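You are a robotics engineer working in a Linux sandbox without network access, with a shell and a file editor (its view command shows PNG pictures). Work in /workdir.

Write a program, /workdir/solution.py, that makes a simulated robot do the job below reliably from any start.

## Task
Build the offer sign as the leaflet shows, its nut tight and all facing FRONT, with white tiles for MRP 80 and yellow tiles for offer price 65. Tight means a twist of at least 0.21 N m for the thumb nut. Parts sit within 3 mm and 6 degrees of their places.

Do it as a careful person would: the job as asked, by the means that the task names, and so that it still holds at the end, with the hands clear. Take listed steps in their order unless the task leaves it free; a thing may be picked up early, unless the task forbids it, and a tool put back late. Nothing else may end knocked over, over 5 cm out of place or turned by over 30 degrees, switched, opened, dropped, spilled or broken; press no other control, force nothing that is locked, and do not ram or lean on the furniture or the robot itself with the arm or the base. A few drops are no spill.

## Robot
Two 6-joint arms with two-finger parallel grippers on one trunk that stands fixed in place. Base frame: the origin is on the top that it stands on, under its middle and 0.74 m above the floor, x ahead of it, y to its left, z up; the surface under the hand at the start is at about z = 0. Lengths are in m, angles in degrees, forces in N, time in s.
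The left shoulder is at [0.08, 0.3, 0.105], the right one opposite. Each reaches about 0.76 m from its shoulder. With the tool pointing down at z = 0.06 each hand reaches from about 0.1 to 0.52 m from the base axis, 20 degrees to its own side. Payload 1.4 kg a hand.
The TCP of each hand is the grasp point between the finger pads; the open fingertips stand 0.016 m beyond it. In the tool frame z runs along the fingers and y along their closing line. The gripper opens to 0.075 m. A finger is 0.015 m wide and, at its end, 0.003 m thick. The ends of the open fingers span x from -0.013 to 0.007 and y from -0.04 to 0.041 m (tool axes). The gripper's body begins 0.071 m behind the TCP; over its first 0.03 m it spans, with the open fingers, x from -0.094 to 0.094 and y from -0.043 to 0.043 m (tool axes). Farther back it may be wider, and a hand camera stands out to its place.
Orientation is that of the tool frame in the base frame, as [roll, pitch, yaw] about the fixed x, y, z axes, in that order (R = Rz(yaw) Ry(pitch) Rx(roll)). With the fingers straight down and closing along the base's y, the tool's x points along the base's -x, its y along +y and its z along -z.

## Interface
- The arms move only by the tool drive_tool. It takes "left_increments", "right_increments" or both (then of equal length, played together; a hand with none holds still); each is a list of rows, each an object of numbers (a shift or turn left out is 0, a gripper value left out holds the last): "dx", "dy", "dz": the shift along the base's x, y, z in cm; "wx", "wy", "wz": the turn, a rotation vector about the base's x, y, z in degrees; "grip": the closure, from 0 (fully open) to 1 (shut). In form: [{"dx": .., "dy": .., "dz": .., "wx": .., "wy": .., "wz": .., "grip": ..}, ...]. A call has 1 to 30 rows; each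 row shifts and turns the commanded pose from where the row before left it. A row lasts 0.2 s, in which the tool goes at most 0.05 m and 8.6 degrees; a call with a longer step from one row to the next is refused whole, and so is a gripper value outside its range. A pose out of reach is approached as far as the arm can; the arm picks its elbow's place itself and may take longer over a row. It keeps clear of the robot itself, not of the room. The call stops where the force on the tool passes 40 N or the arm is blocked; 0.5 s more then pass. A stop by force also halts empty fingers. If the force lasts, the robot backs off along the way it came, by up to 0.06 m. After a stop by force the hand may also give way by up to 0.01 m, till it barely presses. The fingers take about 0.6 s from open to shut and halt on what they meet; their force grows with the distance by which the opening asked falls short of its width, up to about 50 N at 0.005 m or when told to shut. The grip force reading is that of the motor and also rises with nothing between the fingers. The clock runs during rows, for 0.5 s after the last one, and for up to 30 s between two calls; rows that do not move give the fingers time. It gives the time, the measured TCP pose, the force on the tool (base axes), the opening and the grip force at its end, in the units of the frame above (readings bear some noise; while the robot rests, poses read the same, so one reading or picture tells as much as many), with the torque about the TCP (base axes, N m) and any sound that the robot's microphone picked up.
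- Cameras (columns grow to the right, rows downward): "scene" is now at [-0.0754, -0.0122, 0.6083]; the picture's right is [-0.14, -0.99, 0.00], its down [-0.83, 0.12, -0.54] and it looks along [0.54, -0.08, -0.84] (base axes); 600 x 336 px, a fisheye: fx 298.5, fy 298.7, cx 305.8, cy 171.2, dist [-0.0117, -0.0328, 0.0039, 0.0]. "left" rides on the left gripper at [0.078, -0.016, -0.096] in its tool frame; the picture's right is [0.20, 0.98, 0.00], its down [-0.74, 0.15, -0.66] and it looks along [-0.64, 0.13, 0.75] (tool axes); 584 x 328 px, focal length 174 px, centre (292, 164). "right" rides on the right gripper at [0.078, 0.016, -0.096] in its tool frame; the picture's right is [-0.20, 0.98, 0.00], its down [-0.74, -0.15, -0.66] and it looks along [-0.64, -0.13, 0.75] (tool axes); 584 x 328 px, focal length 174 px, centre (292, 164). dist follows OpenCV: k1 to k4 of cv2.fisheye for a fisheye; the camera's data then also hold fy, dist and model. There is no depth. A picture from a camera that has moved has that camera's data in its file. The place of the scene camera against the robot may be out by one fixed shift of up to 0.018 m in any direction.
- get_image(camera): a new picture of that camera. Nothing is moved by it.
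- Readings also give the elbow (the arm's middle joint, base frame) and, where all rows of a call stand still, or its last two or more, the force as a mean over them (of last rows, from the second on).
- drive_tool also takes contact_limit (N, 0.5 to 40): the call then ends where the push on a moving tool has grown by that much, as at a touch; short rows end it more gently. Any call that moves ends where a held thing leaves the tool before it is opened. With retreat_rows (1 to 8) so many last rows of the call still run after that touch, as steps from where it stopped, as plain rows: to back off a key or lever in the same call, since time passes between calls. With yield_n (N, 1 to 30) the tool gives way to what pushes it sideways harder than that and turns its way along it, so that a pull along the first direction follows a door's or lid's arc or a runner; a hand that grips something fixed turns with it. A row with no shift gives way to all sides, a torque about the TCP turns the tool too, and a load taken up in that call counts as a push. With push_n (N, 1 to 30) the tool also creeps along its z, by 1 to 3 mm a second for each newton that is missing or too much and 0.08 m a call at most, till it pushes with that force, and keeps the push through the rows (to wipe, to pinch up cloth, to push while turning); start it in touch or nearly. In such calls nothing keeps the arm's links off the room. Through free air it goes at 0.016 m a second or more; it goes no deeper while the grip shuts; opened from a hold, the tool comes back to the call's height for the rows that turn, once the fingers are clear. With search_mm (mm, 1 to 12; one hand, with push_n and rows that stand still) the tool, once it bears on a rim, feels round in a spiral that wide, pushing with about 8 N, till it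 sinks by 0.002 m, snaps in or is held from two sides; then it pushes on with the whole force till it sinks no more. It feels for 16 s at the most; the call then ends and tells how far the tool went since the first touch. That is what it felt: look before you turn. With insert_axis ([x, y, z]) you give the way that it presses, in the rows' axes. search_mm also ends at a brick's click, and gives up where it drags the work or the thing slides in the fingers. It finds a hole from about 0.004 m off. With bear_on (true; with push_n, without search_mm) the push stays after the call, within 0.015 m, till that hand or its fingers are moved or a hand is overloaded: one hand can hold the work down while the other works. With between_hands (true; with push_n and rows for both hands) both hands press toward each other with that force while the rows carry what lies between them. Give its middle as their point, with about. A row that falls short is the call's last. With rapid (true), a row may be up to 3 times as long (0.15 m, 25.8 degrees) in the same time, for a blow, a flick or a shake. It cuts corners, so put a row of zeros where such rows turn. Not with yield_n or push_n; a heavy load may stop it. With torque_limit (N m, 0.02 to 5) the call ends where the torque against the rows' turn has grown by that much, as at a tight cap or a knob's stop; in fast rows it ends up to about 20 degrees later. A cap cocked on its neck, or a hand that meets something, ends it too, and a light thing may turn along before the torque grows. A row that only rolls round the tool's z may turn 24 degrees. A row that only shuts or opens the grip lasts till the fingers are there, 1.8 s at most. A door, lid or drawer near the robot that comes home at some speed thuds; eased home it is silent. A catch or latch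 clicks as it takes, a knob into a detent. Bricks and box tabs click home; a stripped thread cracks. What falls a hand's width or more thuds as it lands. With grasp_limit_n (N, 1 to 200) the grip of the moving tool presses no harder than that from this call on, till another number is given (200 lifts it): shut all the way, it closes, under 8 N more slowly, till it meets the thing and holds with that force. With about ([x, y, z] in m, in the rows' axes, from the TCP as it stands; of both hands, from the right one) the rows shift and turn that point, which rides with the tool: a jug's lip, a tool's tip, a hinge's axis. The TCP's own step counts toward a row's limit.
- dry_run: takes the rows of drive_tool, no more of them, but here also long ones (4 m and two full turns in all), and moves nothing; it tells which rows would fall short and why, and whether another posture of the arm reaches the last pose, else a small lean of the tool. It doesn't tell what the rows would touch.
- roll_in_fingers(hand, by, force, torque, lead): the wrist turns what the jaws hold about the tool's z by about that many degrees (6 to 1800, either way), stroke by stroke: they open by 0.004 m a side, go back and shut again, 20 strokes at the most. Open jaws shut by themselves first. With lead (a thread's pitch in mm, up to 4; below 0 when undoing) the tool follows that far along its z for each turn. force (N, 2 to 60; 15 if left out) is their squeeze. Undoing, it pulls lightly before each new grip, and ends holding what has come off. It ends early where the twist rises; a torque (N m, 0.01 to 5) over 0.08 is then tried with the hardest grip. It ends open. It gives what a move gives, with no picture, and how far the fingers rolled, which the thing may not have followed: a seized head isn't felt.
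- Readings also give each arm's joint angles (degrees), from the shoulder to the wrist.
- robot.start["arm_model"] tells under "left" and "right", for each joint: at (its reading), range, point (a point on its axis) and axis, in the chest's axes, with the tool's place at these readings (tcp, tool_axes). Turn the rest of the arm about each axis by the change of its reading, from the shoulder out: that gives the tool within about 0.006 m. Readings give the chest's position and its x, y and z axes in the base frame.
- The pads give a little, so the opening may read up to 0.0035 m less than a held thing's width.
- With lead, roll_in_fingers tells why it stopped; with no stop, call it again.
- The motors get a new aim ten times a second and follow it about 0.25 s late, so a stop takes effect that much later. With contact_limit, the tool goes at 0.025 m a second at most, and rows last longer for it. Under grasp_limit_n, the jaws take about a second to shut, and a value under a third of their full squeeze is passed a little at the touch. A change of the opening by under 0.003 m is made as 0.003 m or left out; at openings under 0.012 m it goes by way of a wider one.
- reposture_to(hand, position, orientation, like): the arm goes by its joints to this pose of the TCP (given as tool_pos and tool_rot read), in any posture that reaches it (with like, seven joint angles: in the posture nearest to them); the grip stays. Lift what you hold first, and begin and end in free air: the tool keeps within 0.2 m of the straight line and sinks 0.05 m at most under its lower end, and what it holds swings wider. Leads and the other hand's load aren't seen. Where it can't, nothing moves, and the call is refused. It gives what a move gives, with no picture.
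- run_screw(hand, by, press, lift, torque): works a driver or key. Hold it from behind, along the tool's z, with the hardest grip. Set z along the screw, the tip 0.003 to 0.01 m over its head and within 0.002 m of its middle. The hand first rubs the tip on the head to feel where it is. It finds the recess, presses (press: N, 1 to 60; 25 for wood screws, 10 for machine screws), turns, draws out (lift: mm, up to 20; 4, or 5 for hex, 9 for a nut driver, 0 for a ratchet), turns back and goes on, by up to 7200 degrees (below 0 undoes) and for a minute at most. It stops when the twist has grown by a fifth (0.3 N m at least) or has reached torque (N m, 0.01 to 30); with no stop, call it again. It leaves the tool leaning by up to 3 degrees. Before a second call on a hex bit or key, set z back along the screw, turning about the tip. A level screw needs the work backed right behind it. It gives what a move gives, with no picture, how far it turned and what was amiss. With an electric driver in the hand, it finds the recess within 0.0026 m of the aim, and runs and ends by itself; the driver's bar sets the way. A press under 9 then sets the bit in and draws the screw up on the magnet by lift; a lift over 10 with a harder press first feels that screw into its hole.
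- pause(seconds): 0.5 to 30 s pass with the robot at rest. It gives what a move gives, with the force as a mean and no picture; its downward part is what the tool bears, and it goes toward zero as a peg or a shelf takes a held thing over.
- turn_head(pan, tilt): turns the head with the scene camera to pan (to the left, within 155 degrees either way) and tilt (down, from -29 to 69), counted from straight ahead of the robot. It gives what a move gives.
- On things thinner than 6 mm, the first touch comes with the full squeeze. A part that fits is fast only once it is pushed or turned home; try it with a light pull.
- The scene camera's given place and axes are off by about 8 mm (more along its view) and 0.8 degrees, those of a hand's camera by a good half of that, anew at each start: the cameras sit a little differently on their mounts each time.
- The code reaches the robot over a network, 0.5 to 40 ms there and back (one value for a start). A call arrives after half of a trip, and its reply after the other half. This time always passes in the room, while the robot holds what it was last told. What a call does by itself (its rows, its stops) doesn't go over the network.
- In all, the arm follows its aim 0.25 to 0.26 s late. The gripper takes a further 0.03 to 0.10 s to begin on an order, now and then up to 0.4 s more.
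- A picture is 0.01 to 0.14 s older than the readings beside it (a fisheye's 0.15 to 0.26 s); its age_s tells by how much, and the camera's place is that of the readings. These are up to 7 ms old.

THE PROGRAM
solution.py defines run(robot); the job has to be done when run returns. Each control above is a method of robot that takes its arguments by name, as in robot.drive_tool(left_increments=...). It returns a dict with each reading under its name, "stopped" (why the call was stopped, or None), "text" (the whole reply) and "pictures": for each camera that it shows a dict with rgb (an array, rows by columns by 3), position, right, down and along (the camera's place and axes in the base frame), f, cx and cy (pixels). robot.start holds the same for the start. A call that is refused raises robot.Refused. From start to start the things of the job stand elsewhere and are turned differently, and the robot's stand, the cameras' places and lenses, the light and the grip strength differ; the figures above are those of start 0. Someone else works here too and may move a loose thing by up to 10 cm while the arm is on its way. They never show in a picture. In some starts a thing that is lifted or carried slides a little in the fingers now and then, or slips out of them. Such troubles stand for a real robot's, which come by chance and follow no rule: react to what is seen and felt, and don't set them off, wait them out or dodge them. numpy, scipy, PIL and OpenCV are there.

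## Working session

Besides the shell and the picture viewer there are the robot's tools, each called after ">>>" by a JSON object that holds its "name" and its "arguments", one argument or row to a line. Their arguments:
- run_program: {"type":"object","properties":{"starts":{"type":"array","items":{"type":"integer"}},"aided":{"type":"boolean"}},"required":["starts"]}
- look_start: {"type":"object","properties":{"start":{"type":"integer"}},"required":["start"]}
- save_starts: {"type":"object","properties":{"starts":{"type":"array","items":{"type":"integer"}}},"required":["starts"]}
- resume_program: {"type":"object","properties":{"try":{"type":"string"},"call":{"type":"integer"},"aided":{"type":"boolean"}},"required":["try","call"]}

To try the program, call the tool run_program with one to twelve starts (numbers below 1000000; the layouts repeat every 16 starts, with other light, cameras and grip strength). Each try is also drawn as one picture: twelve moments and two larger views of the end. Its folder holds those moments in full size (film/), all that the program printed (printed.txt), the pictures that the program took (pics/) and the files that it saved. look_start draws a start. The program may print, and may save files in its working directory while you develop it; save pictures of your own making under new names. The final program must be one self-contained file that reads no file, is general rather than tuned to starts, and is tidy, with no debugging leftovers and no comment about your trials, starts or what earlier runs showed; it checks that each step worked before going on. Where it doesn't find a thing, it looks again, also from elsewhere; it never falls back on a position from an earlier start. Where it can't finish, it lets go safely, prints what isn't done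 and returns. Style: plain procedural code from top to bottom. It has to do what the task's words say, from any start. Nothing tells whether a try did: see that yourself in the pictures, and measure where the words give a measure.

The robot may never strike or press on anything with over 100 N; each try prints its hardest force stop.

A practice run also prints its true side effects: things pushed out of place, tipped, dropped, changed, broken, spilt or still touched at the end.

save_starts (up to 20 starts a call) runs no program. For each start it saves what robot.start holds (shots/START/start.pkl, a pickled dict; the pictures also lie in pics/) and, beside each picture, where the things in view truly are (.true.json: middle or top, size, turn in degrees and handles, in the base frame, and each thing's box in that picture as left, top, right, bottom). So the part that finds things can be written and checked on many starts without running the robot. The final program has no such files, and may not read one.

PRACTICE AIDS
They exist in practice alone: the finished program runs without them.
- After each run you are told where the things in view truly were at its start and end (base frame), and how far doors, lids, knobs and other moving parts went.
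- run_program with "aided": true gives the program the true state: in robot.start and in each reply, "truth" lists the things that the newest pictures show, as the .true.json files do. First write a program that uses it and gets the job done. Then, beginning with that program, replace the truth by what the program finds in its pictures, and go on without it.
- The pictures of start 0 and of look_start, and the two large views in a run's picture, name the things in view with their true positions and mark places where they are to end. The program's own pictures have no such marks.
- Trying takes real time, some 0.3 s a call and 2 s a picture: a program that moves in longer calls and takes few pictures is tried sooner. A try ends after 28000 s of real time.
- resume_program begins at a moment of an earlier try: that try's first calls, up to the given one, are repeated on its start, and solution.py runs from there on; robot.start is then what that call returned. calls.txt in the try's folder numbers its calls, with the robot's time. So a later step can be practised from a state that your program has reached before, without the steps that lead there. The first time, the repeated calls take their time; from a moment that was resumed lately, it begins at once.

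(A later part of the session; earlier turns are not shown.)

>>> {"name": "run_program", "arguments": {
  "starts": [1012,1013,1014,1015,1016,1017,1018,1019,1020,1021,1022,1023]
}}

```text
start 1012: the program ran to its end; ended at 1310 s after 893 calls; force stops 0; side effects: none; picture: runs/043_start1012/film.png
truly, at the start (base frame, m): sign foot middle [0.25, -0.135, 0.068], turned 134.0 degrees; sign column middle [0.51, 0.203, 0.035], turned -158.0 degrees; price rail middle [0.474, -0.071, 0.017], turned 72.0 degrees; zero tile middle [0.29, -0.29, 0.037], turned -90.0 degrees; eight tile middle [0.29, -0.39, 0.037], turned -90.0 degrees; five tile middle [0.36, -0.29, 0.037], turned -90.0 degrees; six tile middle [0.36, -0.34, 0.037], turned -90.0 degrees; header board middle [0.385, 0.125, 0.071], turned 0.0 degrees; thumb nut middle [0.323, 0.01, 0.008], turned 81.0 degrees; rose soap carton middle [0.421, 0.36, 0.043], turned -93.0 degrees; moth ball carton middle [0.343, 0.36, 0.037], turned -89.0 degrees; seven tile middle [0.36, -0.39, 0.037], turned -90.0 degrees; three tile middle [0.29, -0.34, 0.037], turned -90.0 degrees; flush block carton middle [0.499, 0.36, 0.035], turned -88.0 degrees; air freshener carton middle [0.265, 0.36, 0.039], turned -86.0 degrees; rose soap carton middle [0.421, 0.455, 0.043], turned -88.0 degrees
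truly, at the end (base frame, m): sign foot middle [0.193, -0.106, 0.068], turned -85.0 degrees; sign column middle [0.193, -0.106, 0.051], turned 163.0 degrees; price rail middle [0.192, -0.106, 0.103], turned -85.0 degrees; zero tile middle [0.188, -0.054, 0.135], turned -85.0 degrees; eight tile middle [0.184, -0.012, 0.135], turned -85.0 degrees; five tile middle [0.201, -0.199, 0.135], turned -85.0 degrees; six tile middle [0.198, -0.158, 0.135], turned -85.0 degrees; header board middle [0.193, -0.106, 0.169], turned -85.0 degrees; thumb nut middle [0.193, -0.106, 0.128], turned 60.0 degrees; moth ball carton middle [0.343, 0.455, 0.037], turned -93.0 degrees; air freshener carton middle [0.265, 0.455, 0.039], turned -89.0 degrees; rose soap carton middle [0.421, 0.455, 0.043], turned -88.0 degrees; seven tile middle [0.36, -0.39, 0.037], turned -90.0 degrees; moth ball carton middle [0.343, 0.36, 0.037], turned -89.0 degrees; air freshener carton middle [0.265, 0.36, 0.039], turned -86.0 degrees; rose soap carton middle [0.421, 0.36, 0.043], turned -93.0 degrees
The nut is tight: the wrist reads 0.62 N m.
The sign is built.

start 1013: the program ran to its end; ended at 1258 s after 772 calls; force stops 0; side effects: none; picture: runs/043_start1013/film.png
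truly, at the start (base frame, m): sign foot middle [0.349, -0.065, 0.068], turned 176.0 degrees; sign column middle [0.349, 0.051, 0.035], turned 30.0 degrees; price rail middle [0.142, -0.099, 0.017], turned 107.0 degrees; zero tile middle [0.24, -0.19, 0.037], turned -90.0 degrees; eight tile middle [0.24, -0.29, 0.037], turned -90.0 degrees; five tile middle [0.31, -0.19, 0.037], turned -90.0 degrees; six tile middle [0.31, -0.24, 0.037], turned -90.0 degrees; header board middle [0.335, 0.222, 0.071], turned 0.0 degrees; thumb nut middle [0.244, 0.073, 0.008], turned 46.0 degrees; seven tile middle [0.31, -0.29, 0.037], turned -90.0 degrees; three tile middle [0.24, -0.24, 0.037], turned -90.0 degrees; rose soap carton middle [0.371, 0.46, 0.043], turned -93.0 degrees; flush block carton middle [0.449, 0.46, 0.035], turned -88.0 degrees; moth ball carton middle [0.293, 0.46, 0.037], turned -89.0 degrees; air freshener carton middle [0.215, 0.46, 0.039], turned -86.0 degrees; rose soap carton middle [0.371, 0.555, 0.043], turned -88.0 degrees
truly, at the end (base frame, m): sign foot middle [0.151, -0.073, 0.068], turned -134.0 degrees; sign column middle [0.151, -0.073, 0.051], turned -22.0 degrees; price rail middle [0.151, -0.072, 0.103], turned -134.0 degrees; zero tile middle [0.187, -0.035, 0.135], turned -134.0 degrees; eight tile middle [0.216, -0.005, 0.135], turned -134.0 degrees; five tile middle [0.085, -0.14, 0.135], turned -134.0 degrees; six tile middle [0.114, -0.11, 0.135], turned -134.0 degrees; header board middle [0.151, -0.073, 0.169], turned -134.0 degrees; thumb nut middle [0.151, -0.073, 0.128], turned 44.0 degrees; rose soap carton middle [0.371, 0.46, 0.043], turned -93.0 degrees; moth ball carton middle [0.293, 0.46, 0.037], turned -89.0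 degrees; rose soap carton middle [0.371, 0.555, 0.043], turned -88.0 degrees; moth ball carton middle [0.293, 0.555, 0.037], turned -93.0 degrees; flush block carton middle [0.449, 0.46, 0.035], turned -88.0 degrees; air freshener carton middle [0.215, 0.46, 0.039], turned -86.0 degrees; flush block carton middle [0.449, 0.555, 0.035], turned -92.0 degrees
truly, parts that move: brown carton left top flap turns from 90 (shut) to 0 (open) degrees: 0 at the start, 0 to 0 on the way, 0 at the end
The nut is tight: the wrist reads 0.52 N m.
The sign is built.

start 1014: the program ran to its end; ended at 1289 s after 810 calls; force stops 0; side effects: none; picture: runs/043_start1014/film.png
truly, at the start (base frame, m): sign foot middle [0.286, 0.032, 0.068], turned -171.0 degrees; sign column middle [0.382, 0.36, 0.035], turned 127.0 degrees; price rail middle [0.283, -0.069, 0.017], turned -180.0 degrees; zero tile middle [0.19, -0.14, 0.037], turned -90.0 degrees; eight tile middle [0.19, -0.24, 0.037], turned -90.0 degrees; five tile middle [0.26, -0.14, 0.037], turned -90.0 degrees; six tile middle [0.26, -0.19, 0.037], turned -90.0 degrees; header board middle [0.285, 0.278, 0.071], turned 0.0 degrees; thumb nut middle [0.232, 0.19, 0.008], turned -90.0 degrees; seven tile middle [0.26, -0.24, 0.037], turned -90.0 degrees; flush block carton middle [0.399, 0.51, 0.035], turned -88.0 degrees; rose soap carton middle [0.321, 0.51, 0.043], turned -93.0 degrees; three tile middle [0.19, -0.19, 0.037], turned -90.0 degrees; oats carton middle [0.295, -0.525, 0.02], turned -87.0 degrees; moth ball carton middle [0.243, 0.51, 0.037], turned -89.0 degrees; salt carton middle [0.195, -0.525, 0.018], turned -94.0 degrees
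truly, at the end (base frame, m): sign foot middle [0.154, 0.037, 0.068], turned -54.0 degrees; sign column middle [0.154, 0.036, 0.051], turned 51.0 degrees; price rail middle [0.154, 0.037, 0.103], turned -54.0 degrees; zero tile middle [0.124, 0.078, 0.135], turned -54.0 degrees; eight tile middle [0.099, 0.112, 0.135], turned -54.0 degrees; five tile middle [0.209, -0.039, 0.135], turned -54.0 degrees; six tile middle [0.185, -0.005, 0.135], turned -54.0 degrees; header board middle [0.154, 0.037, 0.169], turned -54.0 degrees; thumb nut middle [0.154, 0.037, 0.128], turned -147.0 degrees; rose soap carton middle [0.321, 0.51, 0.043], turned -93.0 degrees; flush block carton middle [0.399, 0.51, 0.035], turned -88.0 degrees; moth ball carton middle [0.243, 0.51, 0.037], turned -89.0 degrees; oats carton middle [0.295, -0.525, 0.02], turned -87.0 degrees; rose soap carton middle [0.321, 0.605, 0.043], turned -88.0 degrees; flush block carton middle [0.399, 0.605, 0.035], turned -92.0 degrees; salt carton middle [0.195, -0.525, 0.018], turned -94.0 degrees
truly, parts that move: brown carton left top flap turns from 90 (shut) to 0 (open) degrees: 0 at the start, 0 to 0 on the way, 0 at the end; brown carton left wall turns from 90 (shut) to 0 (open) degrees: 2 at the start, 2 to 2 on the way, 2 at the end
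The nut is tight: the wrist reads 0.54 N m.
The sign is built.

start 1015: the program ran to its end; ended at 1274 s after 791 calls; force stops 0; side effects: none; picture: runs/043_start1015/film.png
truly, at the start (base frame, m): sign foot middle [0.166, 0.052, 0.068], turned 90.0 degrees; sign column middle [0.382, -0.04, 0.035], turned -171.0 degrees; price rail middle [0.438, 0.038, 0.017], turned 92.0 degrees; zero tile middle [0.19, -0.14, 0.037], turned -90.0 degrees; eight tile middle [0.19, -0.24, 0.037], turned -90.0 degrees; five tile middle [0.26, -0.14, 0.037], turned -90.0 degrees; six tile middle [0.26, -0.19, 0.037], turned -90.0 degrees; header board middle [0.285, 0.278, 0.071], turned 0.0 degrees; thumb nut middle [0.287, 0.078, 0.008], turned -7.0 degrees; seven tile middle [0.26, -0.24, 0.037], turned -90.0 degrees; flush block carton middle [0.399, 0.51, 0.035], turned -88.0 degrees; rose soap carton middle [0.321, 0.51, 0.043], turned -93.0 degrees; three tile middle [0.19, -0.19, 0.037], turned -90.0 degrees; oats carton middle [0.295, -0.525, 0.02], turned -87.0 degrees; moth ball carton middle [0.243, 0.51, 0.037], turned -89.0 degrees; leaflet middle [0.571, -0.059, 0.133], turned -90.0 degrees
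truly, at the end (base frame, m): sign foot middle [0.182, 0.045, 0.068], turned -26.0 degrees; sign column middle [0.182, 0.045, 0.051], turned 163.0 degrees; price rail middle [0.183, 0.046, 0.103], turned -26.0 degrees; zero tile middle [0.136, 0.069, 0.135], turned -26.0 degrees; eight tile middle [0.098, 0.087, 0.135], turned -26.0 degrees; five tile middle [0.267, 0.005, 0.135], turned -26.0 degrees; six tile middle [0.229, 0.024, 0.135], turned -26.0 degrees; header board middle [0.183, 0.046, 0.169], turned -26.0 degrees; thumb nut middle [0.182, 0.045, 0.128], turned -61.0 degrees; rose soap carton middle [0.321, 0.51, 0.043], turned -93.0 degrees; flush block carton middle [0.399, 0.51, 0.035], turned -88.0 degrees; moth ball carton middle [0.243, 0.51, 0.037], turned -89.0 degrees; oats carton middle [0.295, -0.525, 0.02], turned -87.0 degrees; rose soap carton middle [0.321, 0.605, 0.043], turned -88.0 degrees; flush block carton middle [0.399, 0.605, 0.035], turned -92.0 degrees; salt carton middle [0.195, -0.525, 0.018], turned -94.0 degrees
truly, parts that move: brown carton left top flap turns from 90 (shut) to 0 (open) degrees: 0 at the start, 0 to 0 on the way, 0 at the end; brown carton left wall turns from 90 (shut) to 0 (open) degrees: 2 at the start, 2 to 2 on the way, 2 at the end
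The nut is tight: the wrist reads 0.61 N m.
The sign is built.

start 1016: the program ran to its end; ended at 1389 s after 839 calls; force stops 0; side effects: none; picture: runs/043_start1016/film.png
truly, at the start (base frame, m): sign foot middle [0.283, 0.006, 0.068], turned 3.0 degrees; sign column middle [0.216, 0.131, 0.035], turned -20.0 degrees; price rail middle [0.465, -0.017, 0.017], turned 83.0 degrees; zero tile middle [0.29, -0.19, 0.037], turned -90.0 degrees; eight tile middle [0.29, -0.29, 0.037], turned -90.0 degrees; five tile middle [0.36, -0.19, 0.037], turned -90.0 degrees; six tile middle [0.36, -0.24, 0.037], turned -90.0 degrees; header board middle [0.385, 0.222, 0.071], turned 0.0 degrees; thumb nut middle [0.365, 0.159, 0.008], turned 111.0 degrees; seven tile middle [0.36, -0.29, 0.037], turned -90.0 degrees; three tile middle [0.29, -0.24, 0.037], turned -90.0 degrees; rose soap carton middle [0.421, 0.46, 0.043], turned -93.0 degrees; moth ball carton middle [0.343, 0.46, 0.037], turned -89.0 degrees; flush block carton middle [0.499, 0.46, 0.035], turned -88.0 degrees; air freshener carton middle [0.265, 0.46, 0.039], turned -86.0 degrees; rose soap carton middle [0.421, 0.555, 0.043], turned -88.0 degrees
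truly, at the end (base frame, m): sign foot middle [0.197, -0.069, 0.068], turned -111.0 degrees; sign column middle [0.198, -0.068, 0.051], turned 94.0 degrees; price rail middle [0.198, -0.07, 0.103], turned -112.0 degrees; zero tile middle [0.217, -0.021, 0.135], turned -112.0 degrees; eight tile middle [0.232, 0.017, 0.135], turned -112.0 degrees; five tile middle [0.162, -0.156, 0.135], turned -112.0 degrees; six tile middle [0.178, -0.117, 0.135], turned -112.0 degrees; header board middle [0.197, -0.07, 0.169], turned -112.0 degrees; thumb nut middle [0.197, -0.069, 0.128], turned -71.0 degrees; moth ball carton middle [0.343, 0.46, 0.037], turned -89.0 degrees; rose soap carton middle [0.421, 0.46, 0.043], turned -93.0 degrees; air freshener carton middle [0.265, 0.46, 0.039], turned -86.0 degrees; moth ball carton middle [0.343, 0.555, 0.037], turned -93.0 degrees; rose soap carton middle [0.421, 0.555, 0.043], turned -88.0 degrees; air freshener carton middle [0.265, 0.555, 0.039], turned -89.0 degrees; flush block carton middle [0.499, 0.46, 0.035], turned -88.0 degrees
truly, parts that move: brown carton left top flap turns from 90 (shut) to 0 (open) degrees: 0 at the start, 0 to 0 on the way, 0 at the end; brown carton left wall turns from 90 (shut) to 0 (open) degrees: 2 at the start, 2 to 2 on the way, 2 at the end
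The nut is tight: the wrist reads 0.55 N m.
The sign is built.

start 1017: the program ran to its end; ended at 1347 s after 866 calls; force stops 0; side effects: none; picture: runs/043_start1017/film.png
truly, at the start (base frame, m): sign foot middle [0.42, -0.021, 0.068], turned 177.0 degrees; sign column middle [0.1, -0.022, 0.035], turned -21.0 degrees; price rail middle [0.399, -0.281, 0.017], turned -91.0 degrees; zero tile middle [0.24, -0.29, 0.037], turned -90.0 degrees; eight tile middle [0.24, -0.39, 0.037], turned -90.0 degrees; five tile middle [0.31, -0.29, 0.037], turned -90.0 degrees; six tile middle [0.31, -0.34, 0.037], turned -90.0 degrees; header board middle [0.335, 0.125, 0.071], turned 0.0 degrees; thumb nut middle [0.261, -0.011, 0.008], turned 91.0 degrees; rose soap carton middle [0.371, 0.36, 0.043], turned -93.0 degrees; flush block carton middle [0.449, 0.36, 0.035], turned -88.0 degrees; moth ball carton middle [0.293, 0.36, 0.037], turned -89.0 degrees; seven tile middle [0.31, -0.39, 0.037], turned -90.0 degrees; rose soap carton middle [0.371, 0.455, 0.043], turned -88.0 degrees; three tile middle [0.24, -0.34, 0.037], turned -90.0 degrees; flush block carton middle [0.449, 0.455, 0.035], turned -92.0 degrees
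truly, at the end (base frame, m): sign foot middle [0.178, -0.081, 0.068], turned -118.0 degrees; sign column middle [0.178, -0.08, 0.051], turned -49.0 degrees; price rail middle [0.178, -0.081, 0.103], turned -118.0 degrees; zero tile middle [0.203, -0.034, 0.135], turned -118.0 degrees; eight tile middle [0.223, 0.002, 0.135], turned -118.0 degrees; five tile middle [0.134, -0.163, 0.135], turned -118.0 degrees; six tile middle [0.154, -0.126, 0.135], turned -118.0 degrees; header board middle [0.179, -0.081, 0.169], turned -118.0 degrees; thumb nut middle [0.178, -0.081, 0.128], turned 14.0 degrees; rose soap carton middle [0.371, 0.455, 0.043], turned -88.0 degrees; moth ball carton middle [0.293, 0.455, 0.037], turned -93.0 degrees; seven tile middle [0.31, -0.39, 0.037], turned -90.0 degrees; rose soap carton middle [0.371, 0.36, 0.043], turned -93.0 degrees; moth ball carton middle [0.293, 0.36, 0.037], turned -89.0 degrees; flush block carton middle [0.449, 0.455, 0.035], turned -92.0 degrees; air freshener carton middle [0.215, 0.455, 0.039], turned -89.0 degrees
Setback: a pose is out of reach
Setback: the fingers don't get round the foot
The nut is tight: the wrist reads 0.55 N m.
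The sign is built.

start 1018: the program ran to its end; ended at 1047 s after 681 calls; force stops 0; side effects: none; picture: runs/043_start1018/film.png
truly, at the start (base frame, m): sign foot middle [0.254, -0.202, 0.068], turned -12.0 degrees; sign column middle [0.163, -0.331, 0.035], turned 130.0 degrees; price rail middle [0.453, -0.243, 0.017], turned -86.0 degrees; zero tile middle [0.29, -0.34, 0.037], turned -90.0 degrees; eight tile middle [0.29, -0.44, 0.037], turned -90.0 degrees; five tile middle [0.36, -0.34, 0.037], turned -90.0 degrees; six tile middle [0.36, -0.39, 0.037], turned -90.0 degrees; header board middle [0.385, 0.075, 0.071], turned 0.0 degrees; thumb nut middle [0.246, -0.022, 0.008], turned 82.0 degrees; rose soap carton middle [0.421, 0.31, 0.043], turned -93.0 degrees; moth ball carton middle [0.343, 0.31, 0.037], turned -89.0 degrees; flush block carton middle [0.499, 0.31, 0.035], turned -88.0 degrees; rose soap carton middle [0.421, 0.405, 0.043], turned -88.0 degrees; moth ball carton middle [0.343, 0.405, 0.037], turned -93.0 degrees; air freshener carton middle [0.265, 0.31, 0.039], turned -86.0 degrees; three tile middle [0.29, -0.39, 0.037], turned -90.0 degrees
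truly, at the end (base frame, m): sign foot middle [0.29, -0.153, 0.068], turned -12.0 degrees; sign column middle [0.29, -0.153, 0.051], turned -12.0 degrees; price rail middle [0.29, -0.152, 0.103], turned -12.0 degrees; zero tile middle [0.24, -0.142, 0.135], turned -12.0 degrees; eight tile middle [0.198, -0.134, 0.135], turned -12.0 degrees; five tile middle [0.382, -0.171, 0.135], turned -12.0 degrees; six tile middle [0.341, -0.163, 0.135], turned -12.0 degrees; header board middle [0.29, -0.153, 0.169], turned -12.0 degrees; thumb nut middle [0.29, -0.153, 0.128], turned 63.0 degrees; seven tile middle [0.36, -0.44, 0.037], turned -90.0 degrees; moth ball carton middle [0.343, 0.405, 0.037], turned -93.0 degrees; rose soap carton middle [0.421, 0.405, 0.043], turned -88.0 degrees; air freshener carton middle [0.265, 0.405, 0.039], turned -89.0 degrees; three tile middle [0.29, -0.39, 0.037], turned -90.0 degrees; moth ball carton middle [0.343, 0.31, 0.037], turned -89.0 degrees; rose soap carton middle [0.421, 0.31, 0.043], turned -93.0 degrees
The nut is tight: the wrist reads 0.56 N m.
The sign is built.

start 1019: the program ran to its end; ended at 1011 s after 622 calls; force stops 0; side effects: none; picture: runs/043_start1019/film.png
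truly, at the start (base frame, m): sign foot middle [0.32, -0.145, 0.068], turned 82.0 degrees; sign column middle [0.181, -0.178, 0.035], turned -78.0 degrees; price rail middle [0.441, -0.243, 0.017], turned 99.0 degrees; zero tile middle [0.29, -0.34, 0.037], turned -90.0 degrees; eight tile middle [0.29, -0.44, 0.037], turned -90.0 degrees; five tile middle [0.36, -0.34, 0.037], turned -90.0 degrees; six tile middle [0.36, -0.39, 0.037], turned -90.0 degrees; header board middle [0.385, 0.075, 0.071], turned 0.0 degrees; thumb nut middle [0.244, -0.018, 0.008], turned 56.0 degrees; rose soap carton middle [0.421, 0.31, 0.043], turned -93.0 degrees; moth ball carton middle [0.343, 0.31, 0.037], turned -89.0 degrees; flush block carton middle [0.499, 0.31, 0.035], turned -88.0 degrees; rose soap carton middle [0.421, 0.405, 0.043], turned -88.0 degrees; moth ball carton middle [0.343, 0.405, 0.037], turned -93.0 degrees; air freshener carton middle [0.265, 0.31, 0.039], turned -86.0 degrees; three tile middle [0.29, -0.39, 0.037], turned -90.0 degrees
truly, at the end (base frame, m): sign foot middle [0.28, -0.126, 0.068], turned 81.0 degrees; sign column middle [0.279, -0.126, 0.051], turned 137.0 degrees; price rail middle [0.28, -0.126, 0.103], turned 81.0 degrees; zero tile middle [0.271, -0.177, 0.135], turned 81.0 degrees; eight tile middle [0.264, -0.219, 0.135], turned 81.0 degrees; five tile middle [0.295, -0.032, 0.135], turned 81.0 degrees; six tile middle [0.287, -0.074, 0.135], turned 80.0 degrees; header board middle [0.279, -0.126, 0.169], turned 81.0 degrees; thumb nut middle [0.28, -0.126, 0.128], turned 40.0 degrees; moth ball carton middle [0.343, 0.405, 0.037], turned -93.0 degrees; seven tile middle [0.36, -0.44, 0.037], turned -90.0 degrees; rose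 soap carton middle [0.421, 0.405, 0.043], turned -88.0 degrees; air freshener carton middle [0.265, 0.405, 0.039], turned -89.0 degrees; three tile middle [0.29, -0.39, 0.037], turned -90.0 degrees; moth ball carton middle [0.343, 0.31, 0.037], turned -89.0 degrees; rose soap carton middle [0.421, 0.31, 0.043], turned -93.0 degrees
The nut is tight: the wrist reads 0.54 N m.
The sign is built.

start 1020: the program ran to its end; ended at 1539 s after 968 calls; force stops 0; side effects: none; picture: runs/043_start1020/film.png
truly, at the start (base frame, m): sign foot middle [0.21, 0.082, 0.068], turned 142.0 degrees; sign column middle [0.265, -0.113, 0.035], turned -36.0 degrees; price rail middle [0.464, -0.178, 0.017], turned 110.0 degrees; zero tile middle [0.29, -0.19, 0.037], turned -90.0 degrees; eight tile middle [0.29, -0.29, 0.037], turned -90.0 degrees; five tile middle [0.36, -0.19, 0.037], turned -90.0 degrees; six tile middle [0.36, -0.24, 0.037], turned -90.0 degrees; header board middle [0.385, 0.222, 0.071], turned 0.0 degrees; thumb nut middle [0.367, 0.073, 0.008], turned -118.0 degrees; seven tile middle [0.36, -0.29, 0.037], turned -90.0 degrees; three tile middle [0.29, -0.24, 0.037], turned -90.0 degrees; rose soap carton middle [0.421, 0.46, 0.043], turned -93.0 degrees; moth ball carton middle [0.343, 0.46, 0.037], turned -89.0 degrees; flush block carton middle [0.499, 0.46, 0.035], turned -88.0 degrees; air freshener carton middle [0.265, 0.46, 0.039], turned -86.0 degrees; rose soap carton middle [0.421, 0.555, 0.043], turned -88.0 degrees
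truly, at the end (base frame, m): sign foot middle [0.191, -0.034, 0.068], turned -79.0 degrees; sign column middle [0.191, -0.034, 0.051], turned 111.0 degrees; price rail middle [0.191, -0.034, 0.103], turned -79.0 degrees; zero tile middle [0.182, 0.018, 0.135], turned -79.0 degrees; eight tile middle [0.174, 0.059, 0.135], turned -79.0 degrees; five tile middle [0.21, -0.125, 0.135], turned -79.0 degrees; six tile middle [0.201, -0.084, 0.135], turned -79.0 degrees; header board middle [0.192, -0.033, 0.169], turned -79.0 degrees; thumb nut middle [0.191, -0.034, 0.128], turned -99.0 degrees; moth ball carton middle [0.343, 0.46, 0.037], turned -89.0 degrees; air freshener carton middle [0.265, 0.46, 0.039], turned -86.0 degrees; rose soap carton middle [0.421, 0.46, 0.043], turned -93.0 degrees; moth ball carton middle [0.343, 0.555, 0.037], turned -93.0 degrees; air freshener carton middle [0.265, 0.555, 0.039], turned -89.0 degrees; rose soap carton middle [0.421, 0.555, 0.043], turned -88.0 degrees; oats carton middle [0.395, -0.575, 0.02], turned -87.0 degrees
truly, parts that move: brown carton left top flap turns from 90 (shut) to 0 (open) degrees: 0 at the start, 0 to 0 on the way, 0 at the end; brown carton left wall turns from 90 (shut) to 0 (open) degrees: 2 at the start, 2 to 2 on the way, 2 at the end
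The nut is tight: the wrist reads 0.52 N m.
The sign is built.

start 1021: the program ran to its end; ended at 1053 s after 650 calls; force stops 0; side effects: none; picture: runs/043_start1021/film.png
truly, at the start (base frame, m): sign foot middle [0.21, 0.008, 0.068], turned -59.0 degrees; sign column middle [0.455, 0.366, 0.035], turned -69.0 degrees; price rail middle [0.485, -0.129, 0.017], turned -92.0 degrees; zero tile middle [0.29, -0.14, 0.037], turned -90.0 degrees; eight tile middle [0.29, -0.24, 0.037], turned -90.0 degrees; five tile middle [0.36, -0.14, 0.037], turned -90.0 degrees; six tile middle [0.36, -0.19, 0.037], turned -90.0 degrees; header board middle [0.385, 0.275, 0.071], turned 0.0 degrees; thumb nut middle [0.399, 0.13, 0.008], turned 32.0 degrees; seven tile middle [0.36, -0.24, 0.037], turned -90.0 degrees; three tile middle [0.29, -0.19, 0.037], turned -90.0 degrees; rose soap carton middle [0.421, 0.51, 0.043], turned -93.0 degrees; moth ball carton middle [0.343, 0.51, 0.037], turned -89.0 degrees; oats carton middle [0.395, -0.525, 0.02], turned -87.0 degrees; flush block carton middle [0.499, 0.51, 0.035], turned -88.0 degrees; air freshener carton middle [0.265, 0.51, 0.039], turned -86.0 degrees
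truly, at the end (base frame, m): sign foot middle [0.179, 0.031, 0.068], turned -60.0 degrees; sign column middle [0.18, 0.031, 0.051], turned -128.0 degrees; price rail middle [0.18, 0.031, 0.103], turned -61.0 degrees; zero tile middle [0.155, 0.077, 0.135], turned -61.0 degrees; eight tile middle [0.134, 0.113, 0.135], turned -61.0 degrees; five tile middle [0.226, -0.051, 0.135], turned -60.0 degrees; six tile middle [0.206, -0.015, 0.135], turned -61.0 degrees; header board middle [0.18, 0.03, 0.169], turned -61.0 degrees; thumb nut middle [0.179, 0.031, 0.128], turned -36.0 degrees; moth ball carton middle [0.343, 0.51, 0.037], turned -89.0 degrees; air freshener carton middle [0.265, 0.51, 0.039], turned -86.0 degrees; rose soap carton middle [0.421, 0.51, 0.043], turned -93.0 degrees; salt carton middle [0.295, -0.525, 0.018], turned -94.0 degrees; oats carton middle [0.395, -0.525, 0.02], turned -87.0 degrees; moth ball carton middle [0.343, 0.605, 0.037], turned -93.0 degrees; rose soap carton middle [0.421, 0.605, 0.043], turned -88.0 degrees
truly, parts that move: brown carton left wall turns from 90 (shut) to 0 (open) degrees: 2 at the start, 2 to 2 on the way, 2 at the end; brown carton left top flap turns from 90 (shut) to 0 (open) degrees: 0 at the start, 0 to 0 on the way, 0 at the end; brown carton left bottom flap turns from 90 (shut) to 0 (open) degrees: 0 at the start, 0 to 0 on the way, 0 at the end
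The nut is tight: the wrist reads 0.60 N m.
The sign is built.

start 1022: the program ran to its end; ended at 1248 s after 794 calls; force stops 0; side effects: none; picture: runs/043_start1022/film.png
truly, at the start (base frame, m): sign foot middle [0.342, -0.166, 0.068], turned 14.0 degrees; sign column middle [0.25, -0.051, 0.035], turned 130.0 degrees; price rail middle [0.176, -0.196, 0.017], turned -94.0 degrees; zero tile middle [0.29, -0.29, 0.037], turned -90.0 degrees; eight tile middle [0.29, -0.39, 0.037], turned -90.0 degrees; five tile middle [0.36, -0.29, 0.037], turned -90.0 degrees; six tile middle [0.36, -0.34, 0.037], turned -90.0 degrees; header board middle [0.385, 0.125, 0.071], turned 0.0 degrees; thumb nut middle [0.319, 0.024, 0.008], turned -134.0 degrees; rose soap carton middle [0.421, 0.36, 0.043], turned -93.0 degrees; moth ball carton middle [0.343, 0.36, 0.037], turned -89.0 degrees; seven tile middle [0.36, -0.39, 0.037], turned -90.0 degrees; three tile middle [0.29, -0.34, 0.037], turned -90.0 degrees; flush block carton middle [0.499, 0.36, 0.035], turned -88.0 degrees; air freshener carton middle [0.265, 0.36, 0.039], turned -86.0 degrees; rose soap carton middle [0.421, 0.455, 0.043], turned -88.0 degrees
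truly, at the end (base frame, m): sign foot middle [0.252, -0.126, 0.068], turned -86.0 degrees; sign column middle [0.253, -0.126, 0.051], turned 139.0 degrees; price rail middle [0.252, -0.126, 0.103], turned -86.0 degrees; zero tile middle [0.248, -0.074, 0.135], turned -86.0 degrees; eight tile middle [0.245, -0.033, 0.135], turned -86.0 degrees; five tile middle [0.258, -0.219, 0.135], turned -86.0 degrees; six tile middle [0.256, -0.179, 0.135], turned -86.0 degrees; header board middle [0.252, -0.127, 0.169], turned -86.0 degrees; thumb nut middle [0.252, -0.126, 0.128], turned -88.0 degrees; moth ball carton middle [0.343, 0.455, 0.037], turned -93.0 degrees; air freshener carton middle [0.265, 0.455, 0.039], turned -89.0 degrees; rose soap carton middle [0.421, 0.455, 0.043], turned -88.0 degrees; moth ball carton middle [0.343, 0.36, 0.037], turned -89.0 degrees; seven tile middle [0.36, -0.39, 0.037], turned -90.0 degrees; air freshener carton middle [0.265, 0.36, 0.039], turned -86.0 degrees; rose soap carton middle [0.421, 0.36, 0.043], turned -93.0 degrees
The nut is tight: the wrist reads 0.52 N m.
The sign is built.

start 1023: the program ran to its end; ended at 1054 s after 671 calls; force stops 0; side effects: none; picture: runs/043_start1023/film.png
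truly, at the start (base frame, m): sign foot middle [0.279, -0.18, 0.068], turned -78.0 degrees; sign column middle [0.238, 0.014, 0.035], turned 146.0 degrees; price rail middle [0.433, -0.106, 0.017], turned 99.0 degrees; zero tile middle [0.29, -0.34, 0.037], turned -90.0 degrees; eight tile middle [0.29, -0.44, 0.037], turned -90.0 degrees; five tile middle [0.36, -0.34, 0.037], turned -90.0 degrees; six tile middle [0.36, -0.39, 0.037], turned -90.0 degrees; header board middle [0.385, 0.075, 0.071], turned 0.0 degrees; thumb nut middle [0.332, -0.022, 0.008], turned 7.0 degrees; rose soap carton middle [0.421, 0.31, 0.043], turned -93.0 degrees; moth ball carton middle [0.343, 0.31, 0.037], turned -89.0 degrees; flush block carton middle [0.499, 0.31, 0.035], turned -88.0 degrees; rose soap carton middle [0.421, 0.405, 0.043], turned -88.0 degrees; moth ball carton middle [0.343, 0.405, 0.037], turned -93.0 degrees; air freshener carton middle [0.265, 0.31, 0.039], turned -86.0 degrees; three tile middle [0.29, -0.39, 0.037], turned -90.0 degrees
truly, at the end (base frame, m): sign foot middle [0.262, -0.188, 0.068], turned 16.0 degrees; sign column middle [0.262, -0.188, 0.051], turned 117.0 degrees; price rail middle [0.261, -0.189, 0.103], turned 16.0 degrees; zero tile middle [0.211, -0.203, 0.135], turned 16.0 degrees; eight tile middle [0.17, -0.215, 0.135], turned 16.0 degrees; five tile middle [0.351, -0.162, 0.135], turned 17.0 degrees; six tile middle [0.311, -0.174, 0.135], turned 16.0 degrees; header board middle [0.261, -0.189, 0.169], turned 16.0 degrees; thumb nut middle [0.262, -0.188, 0.128], turned -11.0 degrees; seven tile middle [0.36, -0.44, 0.037], turned -90.0 degrees; three tile middle [0.29, -0.39, 0.037], turned -90.0 degrees; moth ball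 carton middle [0.343, 0.405, 0.037], turned -93.0 degrees; air freshener carton middle [0.265, 0.405, 0.039], turned -89.0 degrees; rose soap carton middle [0.421, 0.405, 0.043], turned -88.0 degrees; moth ball carton middle [0.343, 0.31, 0.037], turned -89.0 degrees; air freshener carton middle [0.265, 0.31, 0.039], turned -86.0 degrees
The nut is tight: the wrist reads 0.55 N m.
The sign is built.
```

```bash
cd /workdir && cat dev/ends.py; python dev/ends.py 43; ls runs/043_start1017 | head -20; cat /tmp/mc_nut.txt
```

```text
import sys,glob,cv2,numpy as np
ims=[]
for d in sorted(glob.glob(f'/workdir/runs/{int(sys.argv[1]):03d}_start*')):
    f=sorted(glob.glob(d+'/pics/*.png'),key=lambda p:int(p.split('/')[-1].split('_')[0]))[-1]
    im=cv2.resize(cv2.imread(f),(584,328)); cv2.putText(im,d.split('start')[-1],(5,20),0,0.7,(255,0,255),2); ims.append(im)
while len(ims)%3: ims.append(0*ims[0])
cv2.imwrite('/workdir/v/a.png',np.vstack([np.hstack(ims[k:k+3]) for k in range(0,len(ims),3)]))
calls.txt
film
film.png
pics
printed.txt
solution.py
```

View /workdir/runs/043_start1017/film.png

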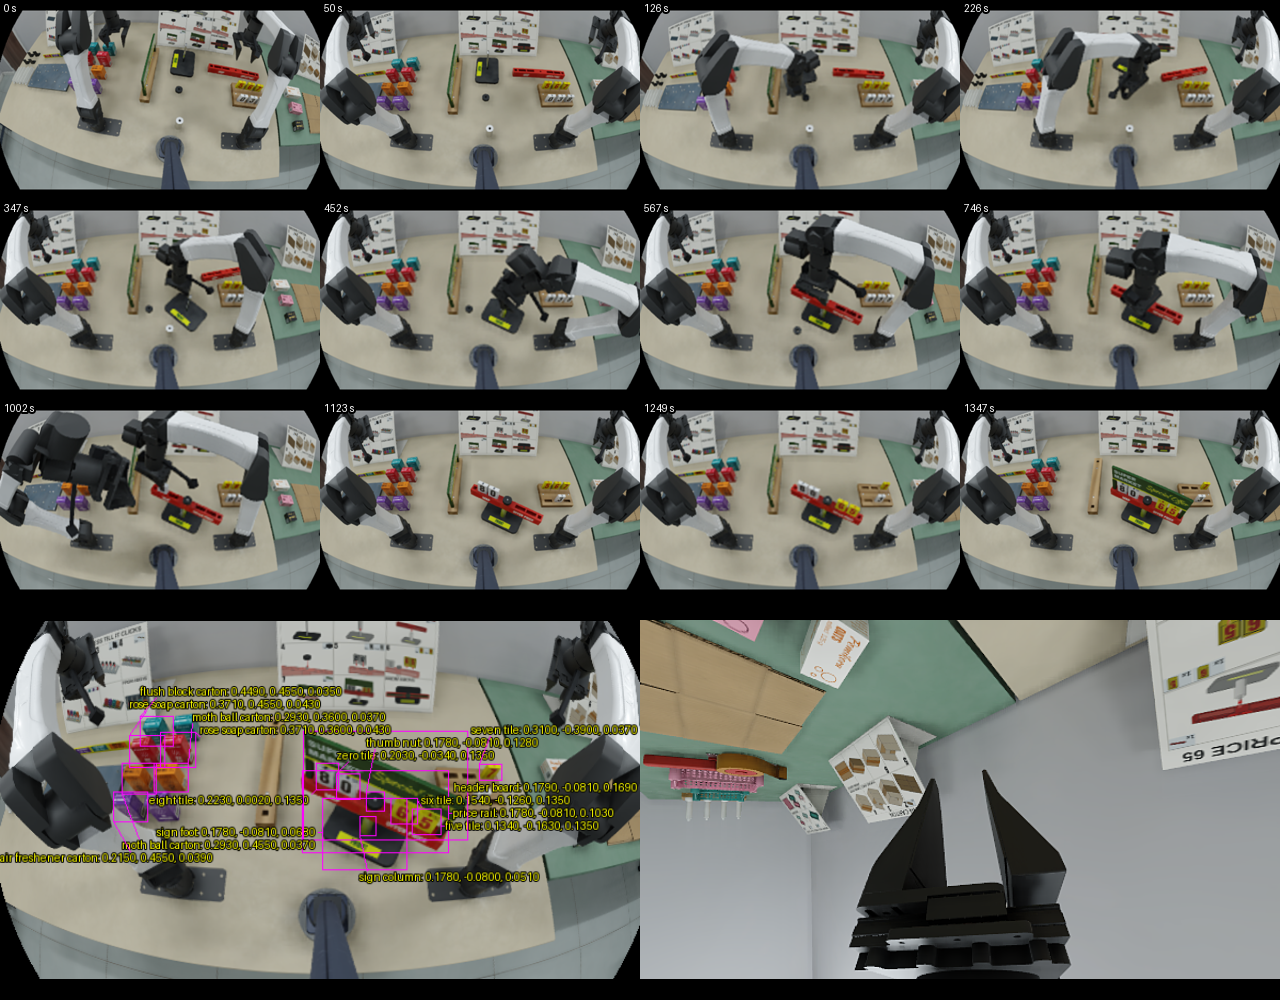

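View /workdir/v/a.png

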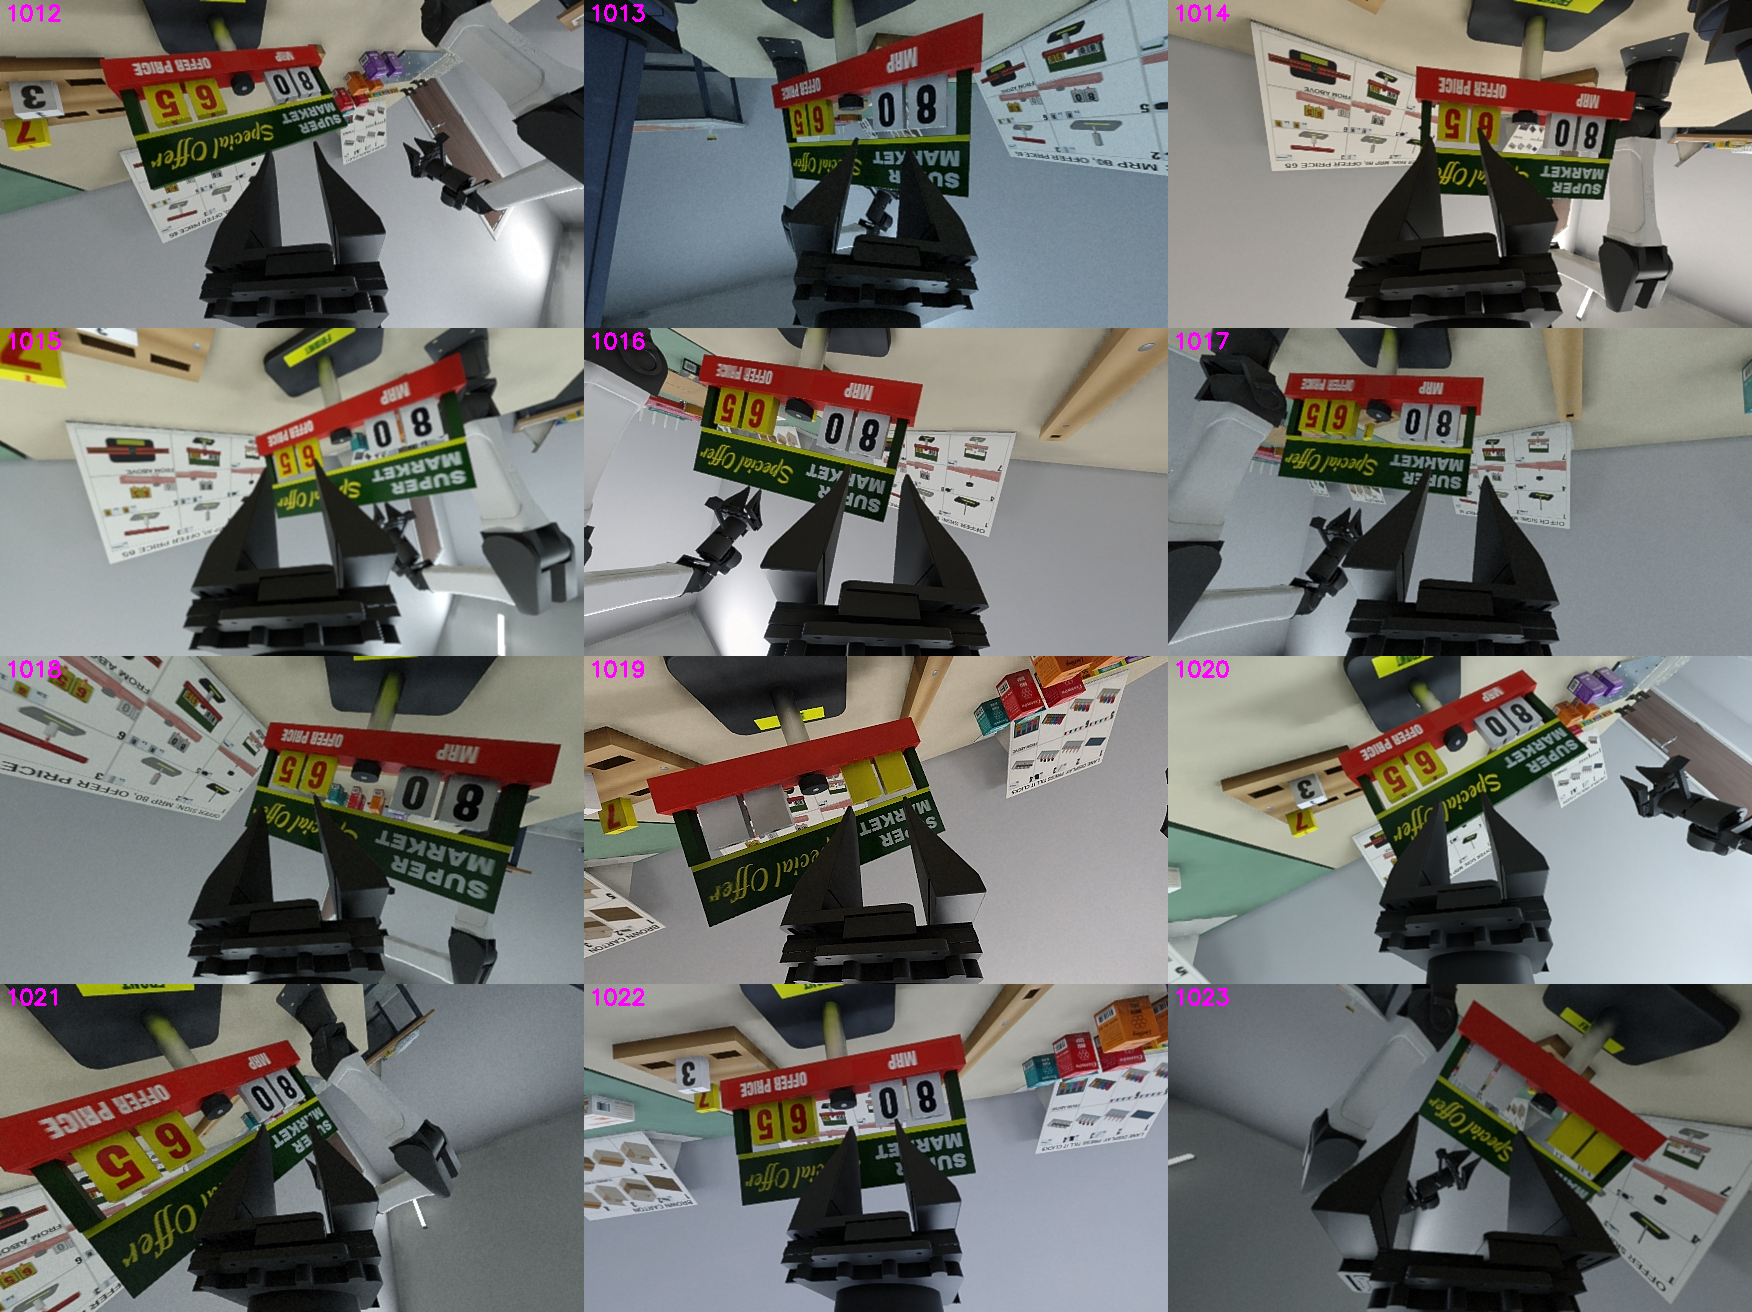

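```bash
cd /workdir && cat runs/043_start1017/printed.txt; sed -n 1,200p runs/043_start1017/calls.txt | cut -c1-200 | awk 'NR>35 && NR<150'
```

```text
Setback: a pose is out of reach
Setback: the fingers don't get round the foot
The nut is tight: the wrist reads 0.55 N m.
The sign is built.
36 54.8 s drive_tool
37 54.8 s get_image
38 55.9 s reposture_to
39 58.6 s drive_tool
40 65.4 s drive_tool
41 66.1 s reposture_to
42 69.8 s drive_tool
43 69.9 s get_image
44 72.0 s drive_tool
45 72.0 s get_image
46 73.8 s drive_tool
47 74.9 s drive_tool
48 76.1 s drive_tool
49 77.2 s drive_tool
50 79.3 s drive_tool
51 80.8 s drive_tool
52 82.2 s drive_tool
53 83.5 s drive_tool
54 84.8 s drive_tool
55 85.9 s drive_tool
56 87.5 s drive_tool
57 90.0 s drive_tool
58 91.3 s drive_tool
59 92.5 s drive_tool
60 93.6 s drive_tool
61 94.7 s drive_tool
62 95.8 s drive_tool
63 97.0 s drive_tool
64 98.9 s drive_tool
65 100.2 s drive_tool
66 102.5 s drive_tool
67 102.5 s get_image
68 103.7 s reposture_to
69 109.0 s drive_tool
70 109.0 s get_image
71 111.7 s drive_tool
72 112.6 s reposture_to
73 119.1 s drive_tool
74 120.5 s drive_tool
75 120.5 s get_image
76 123.0 s drive_tool
77 123.0 s get_image
78 124.8 s drive_tool
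79 126.0 s drive_tool
80 127.1 s drive_tool
81 129.0 s drive_tool
82 130.7 s drive_tool
83 132.3 s drive_tool
84 133.8 s drive_tool
85 135.1 s drive_tool
86 136.8 s drive_tool
87 138.6 s drive_tool
88 140.3 s drive_tool
89 142.2 s drive_tool
90 144.1 s drive_tool
91 146.2 s drive_tool
92 149.0 s drive_tool
93 150.1 s drive_tool
94 152.0 s drive_tool
95 153.6 s drive_tool
96 155.3 s drive_tool
97 156.8 s drive_tool
98 157.8 s drive_tool
99 158.7 s reposture_to
100 165.2 s drive_tool
101 166.3 s drive_tool
102 166.3 s get_image
103 167.1 s get_image
104 174.2 s drive_tool
105 174.9 s reposture_to
106 178.3 s drive_tool
107 178.3 s get_image
108 180.8 s drive_tool
109 180.8 s get_image
110 182.5 s drive_tool
111 183.7 s drive_tool
112 184.8 s drive_tool
113 185.9 s drive_tool
114 187.7 s drive_tool
115 188.4 s reposture_to
116 190.3 s drive_tool
117 190.3 s get_image
118 192.9 s drive_tool
119 193.8 s drive_tool
120 194.8 s drive_tool
121 195.7 s drive_tool
122 197.8 s drive_tool
123 197.8 s get_image
124 199.1 s reposture_to
125 202.0 s drive_tool
126 202.0 s get_image
127 204.6 s drive_tool
128 205.4 s reposture_to
129 211.5 s drive_tool
130 211.5 s get_image
131 214.2 s drive_tool
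132 214.2 s get_image
133 216.2 s drive_tool
134 217.3 s drive_tool
135 218.4 s drive_tool
136 219.6 s drive_tool
137 220.7 s drive_tool
138 221.8 s drive_tool
139 222.9 s drive_tool
140 223.9 s drive_tool
141 225.4 s drive_tool
142 226.2 s reposture_to
143 228.3 s drive_tool
144 228.3 s get_image
145 230.8 s drive_tool
146 231.8 s drive_tool
147 232.7 s drive_tool
148 233.6 s drive_tool
149 235.8 s drive_tool
```

```bash
cd /workdir && ls runs/043_start1017/pics | grep png | sort -n | head -60 | tr '\n' ' '; python - <<'EOF'
import glob,cv2,numpy as np
fs=sorted(glob.glob('/workdir/runs/043_start1017/pics/*scene.png'),key=lambda p:int(p.split('/')[-1].split('_')[0]))
ims=[]
for f in fs[4:16]:
    im=cv2.imread(f)[20:260,140:520]; im=cv2.resize(im,None,fx=1.4,fy=1.4); cv2.putText(im,f.split('/')[-1],(5,20),0,0.6,(255,0,255),2); ims.append(im)
cv2.imwrite('/workdir/v/b.png',np.vstack([np.hstack(ims[k:k+3]) for k in range(0,len(ims),3)]))
EOF
```

```text
000_left.png 000_right.png 000_scene.png 007_scene.png 011_left.png 012_scene.png 015_left.png 016_scene.png 022_right.png 023_scene.png 026_right.png 027_scene.png 030_scene.png 033_right.png 037_scene.png 038_scene.png 041_right.png 049_right.png 052_right.png 079_right.png 083_scene.png 089_left.png 091_left.png 121_scene.png 122_scene.png 127_right.png 129_right.png 138_right.png 144_right.png 148_scene.png 152_left.png 155_left.png 168_left.png 174_left.png 178_scene.png 179_scene.png 183_right.png 185_right.png 201_scene.png 202_scene.png 206_right.png 209_right.png 239_right.png 242_scene.png 246_right.png 248_right.png 263_right.png 267_scene.png 271_right.png 273_right.png 280_right.png 283_right.png 284_left.png 288_right.png 289_left.png 291_right.png 292_left.png 294_left.png 305_right.png 306_left.png 
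```

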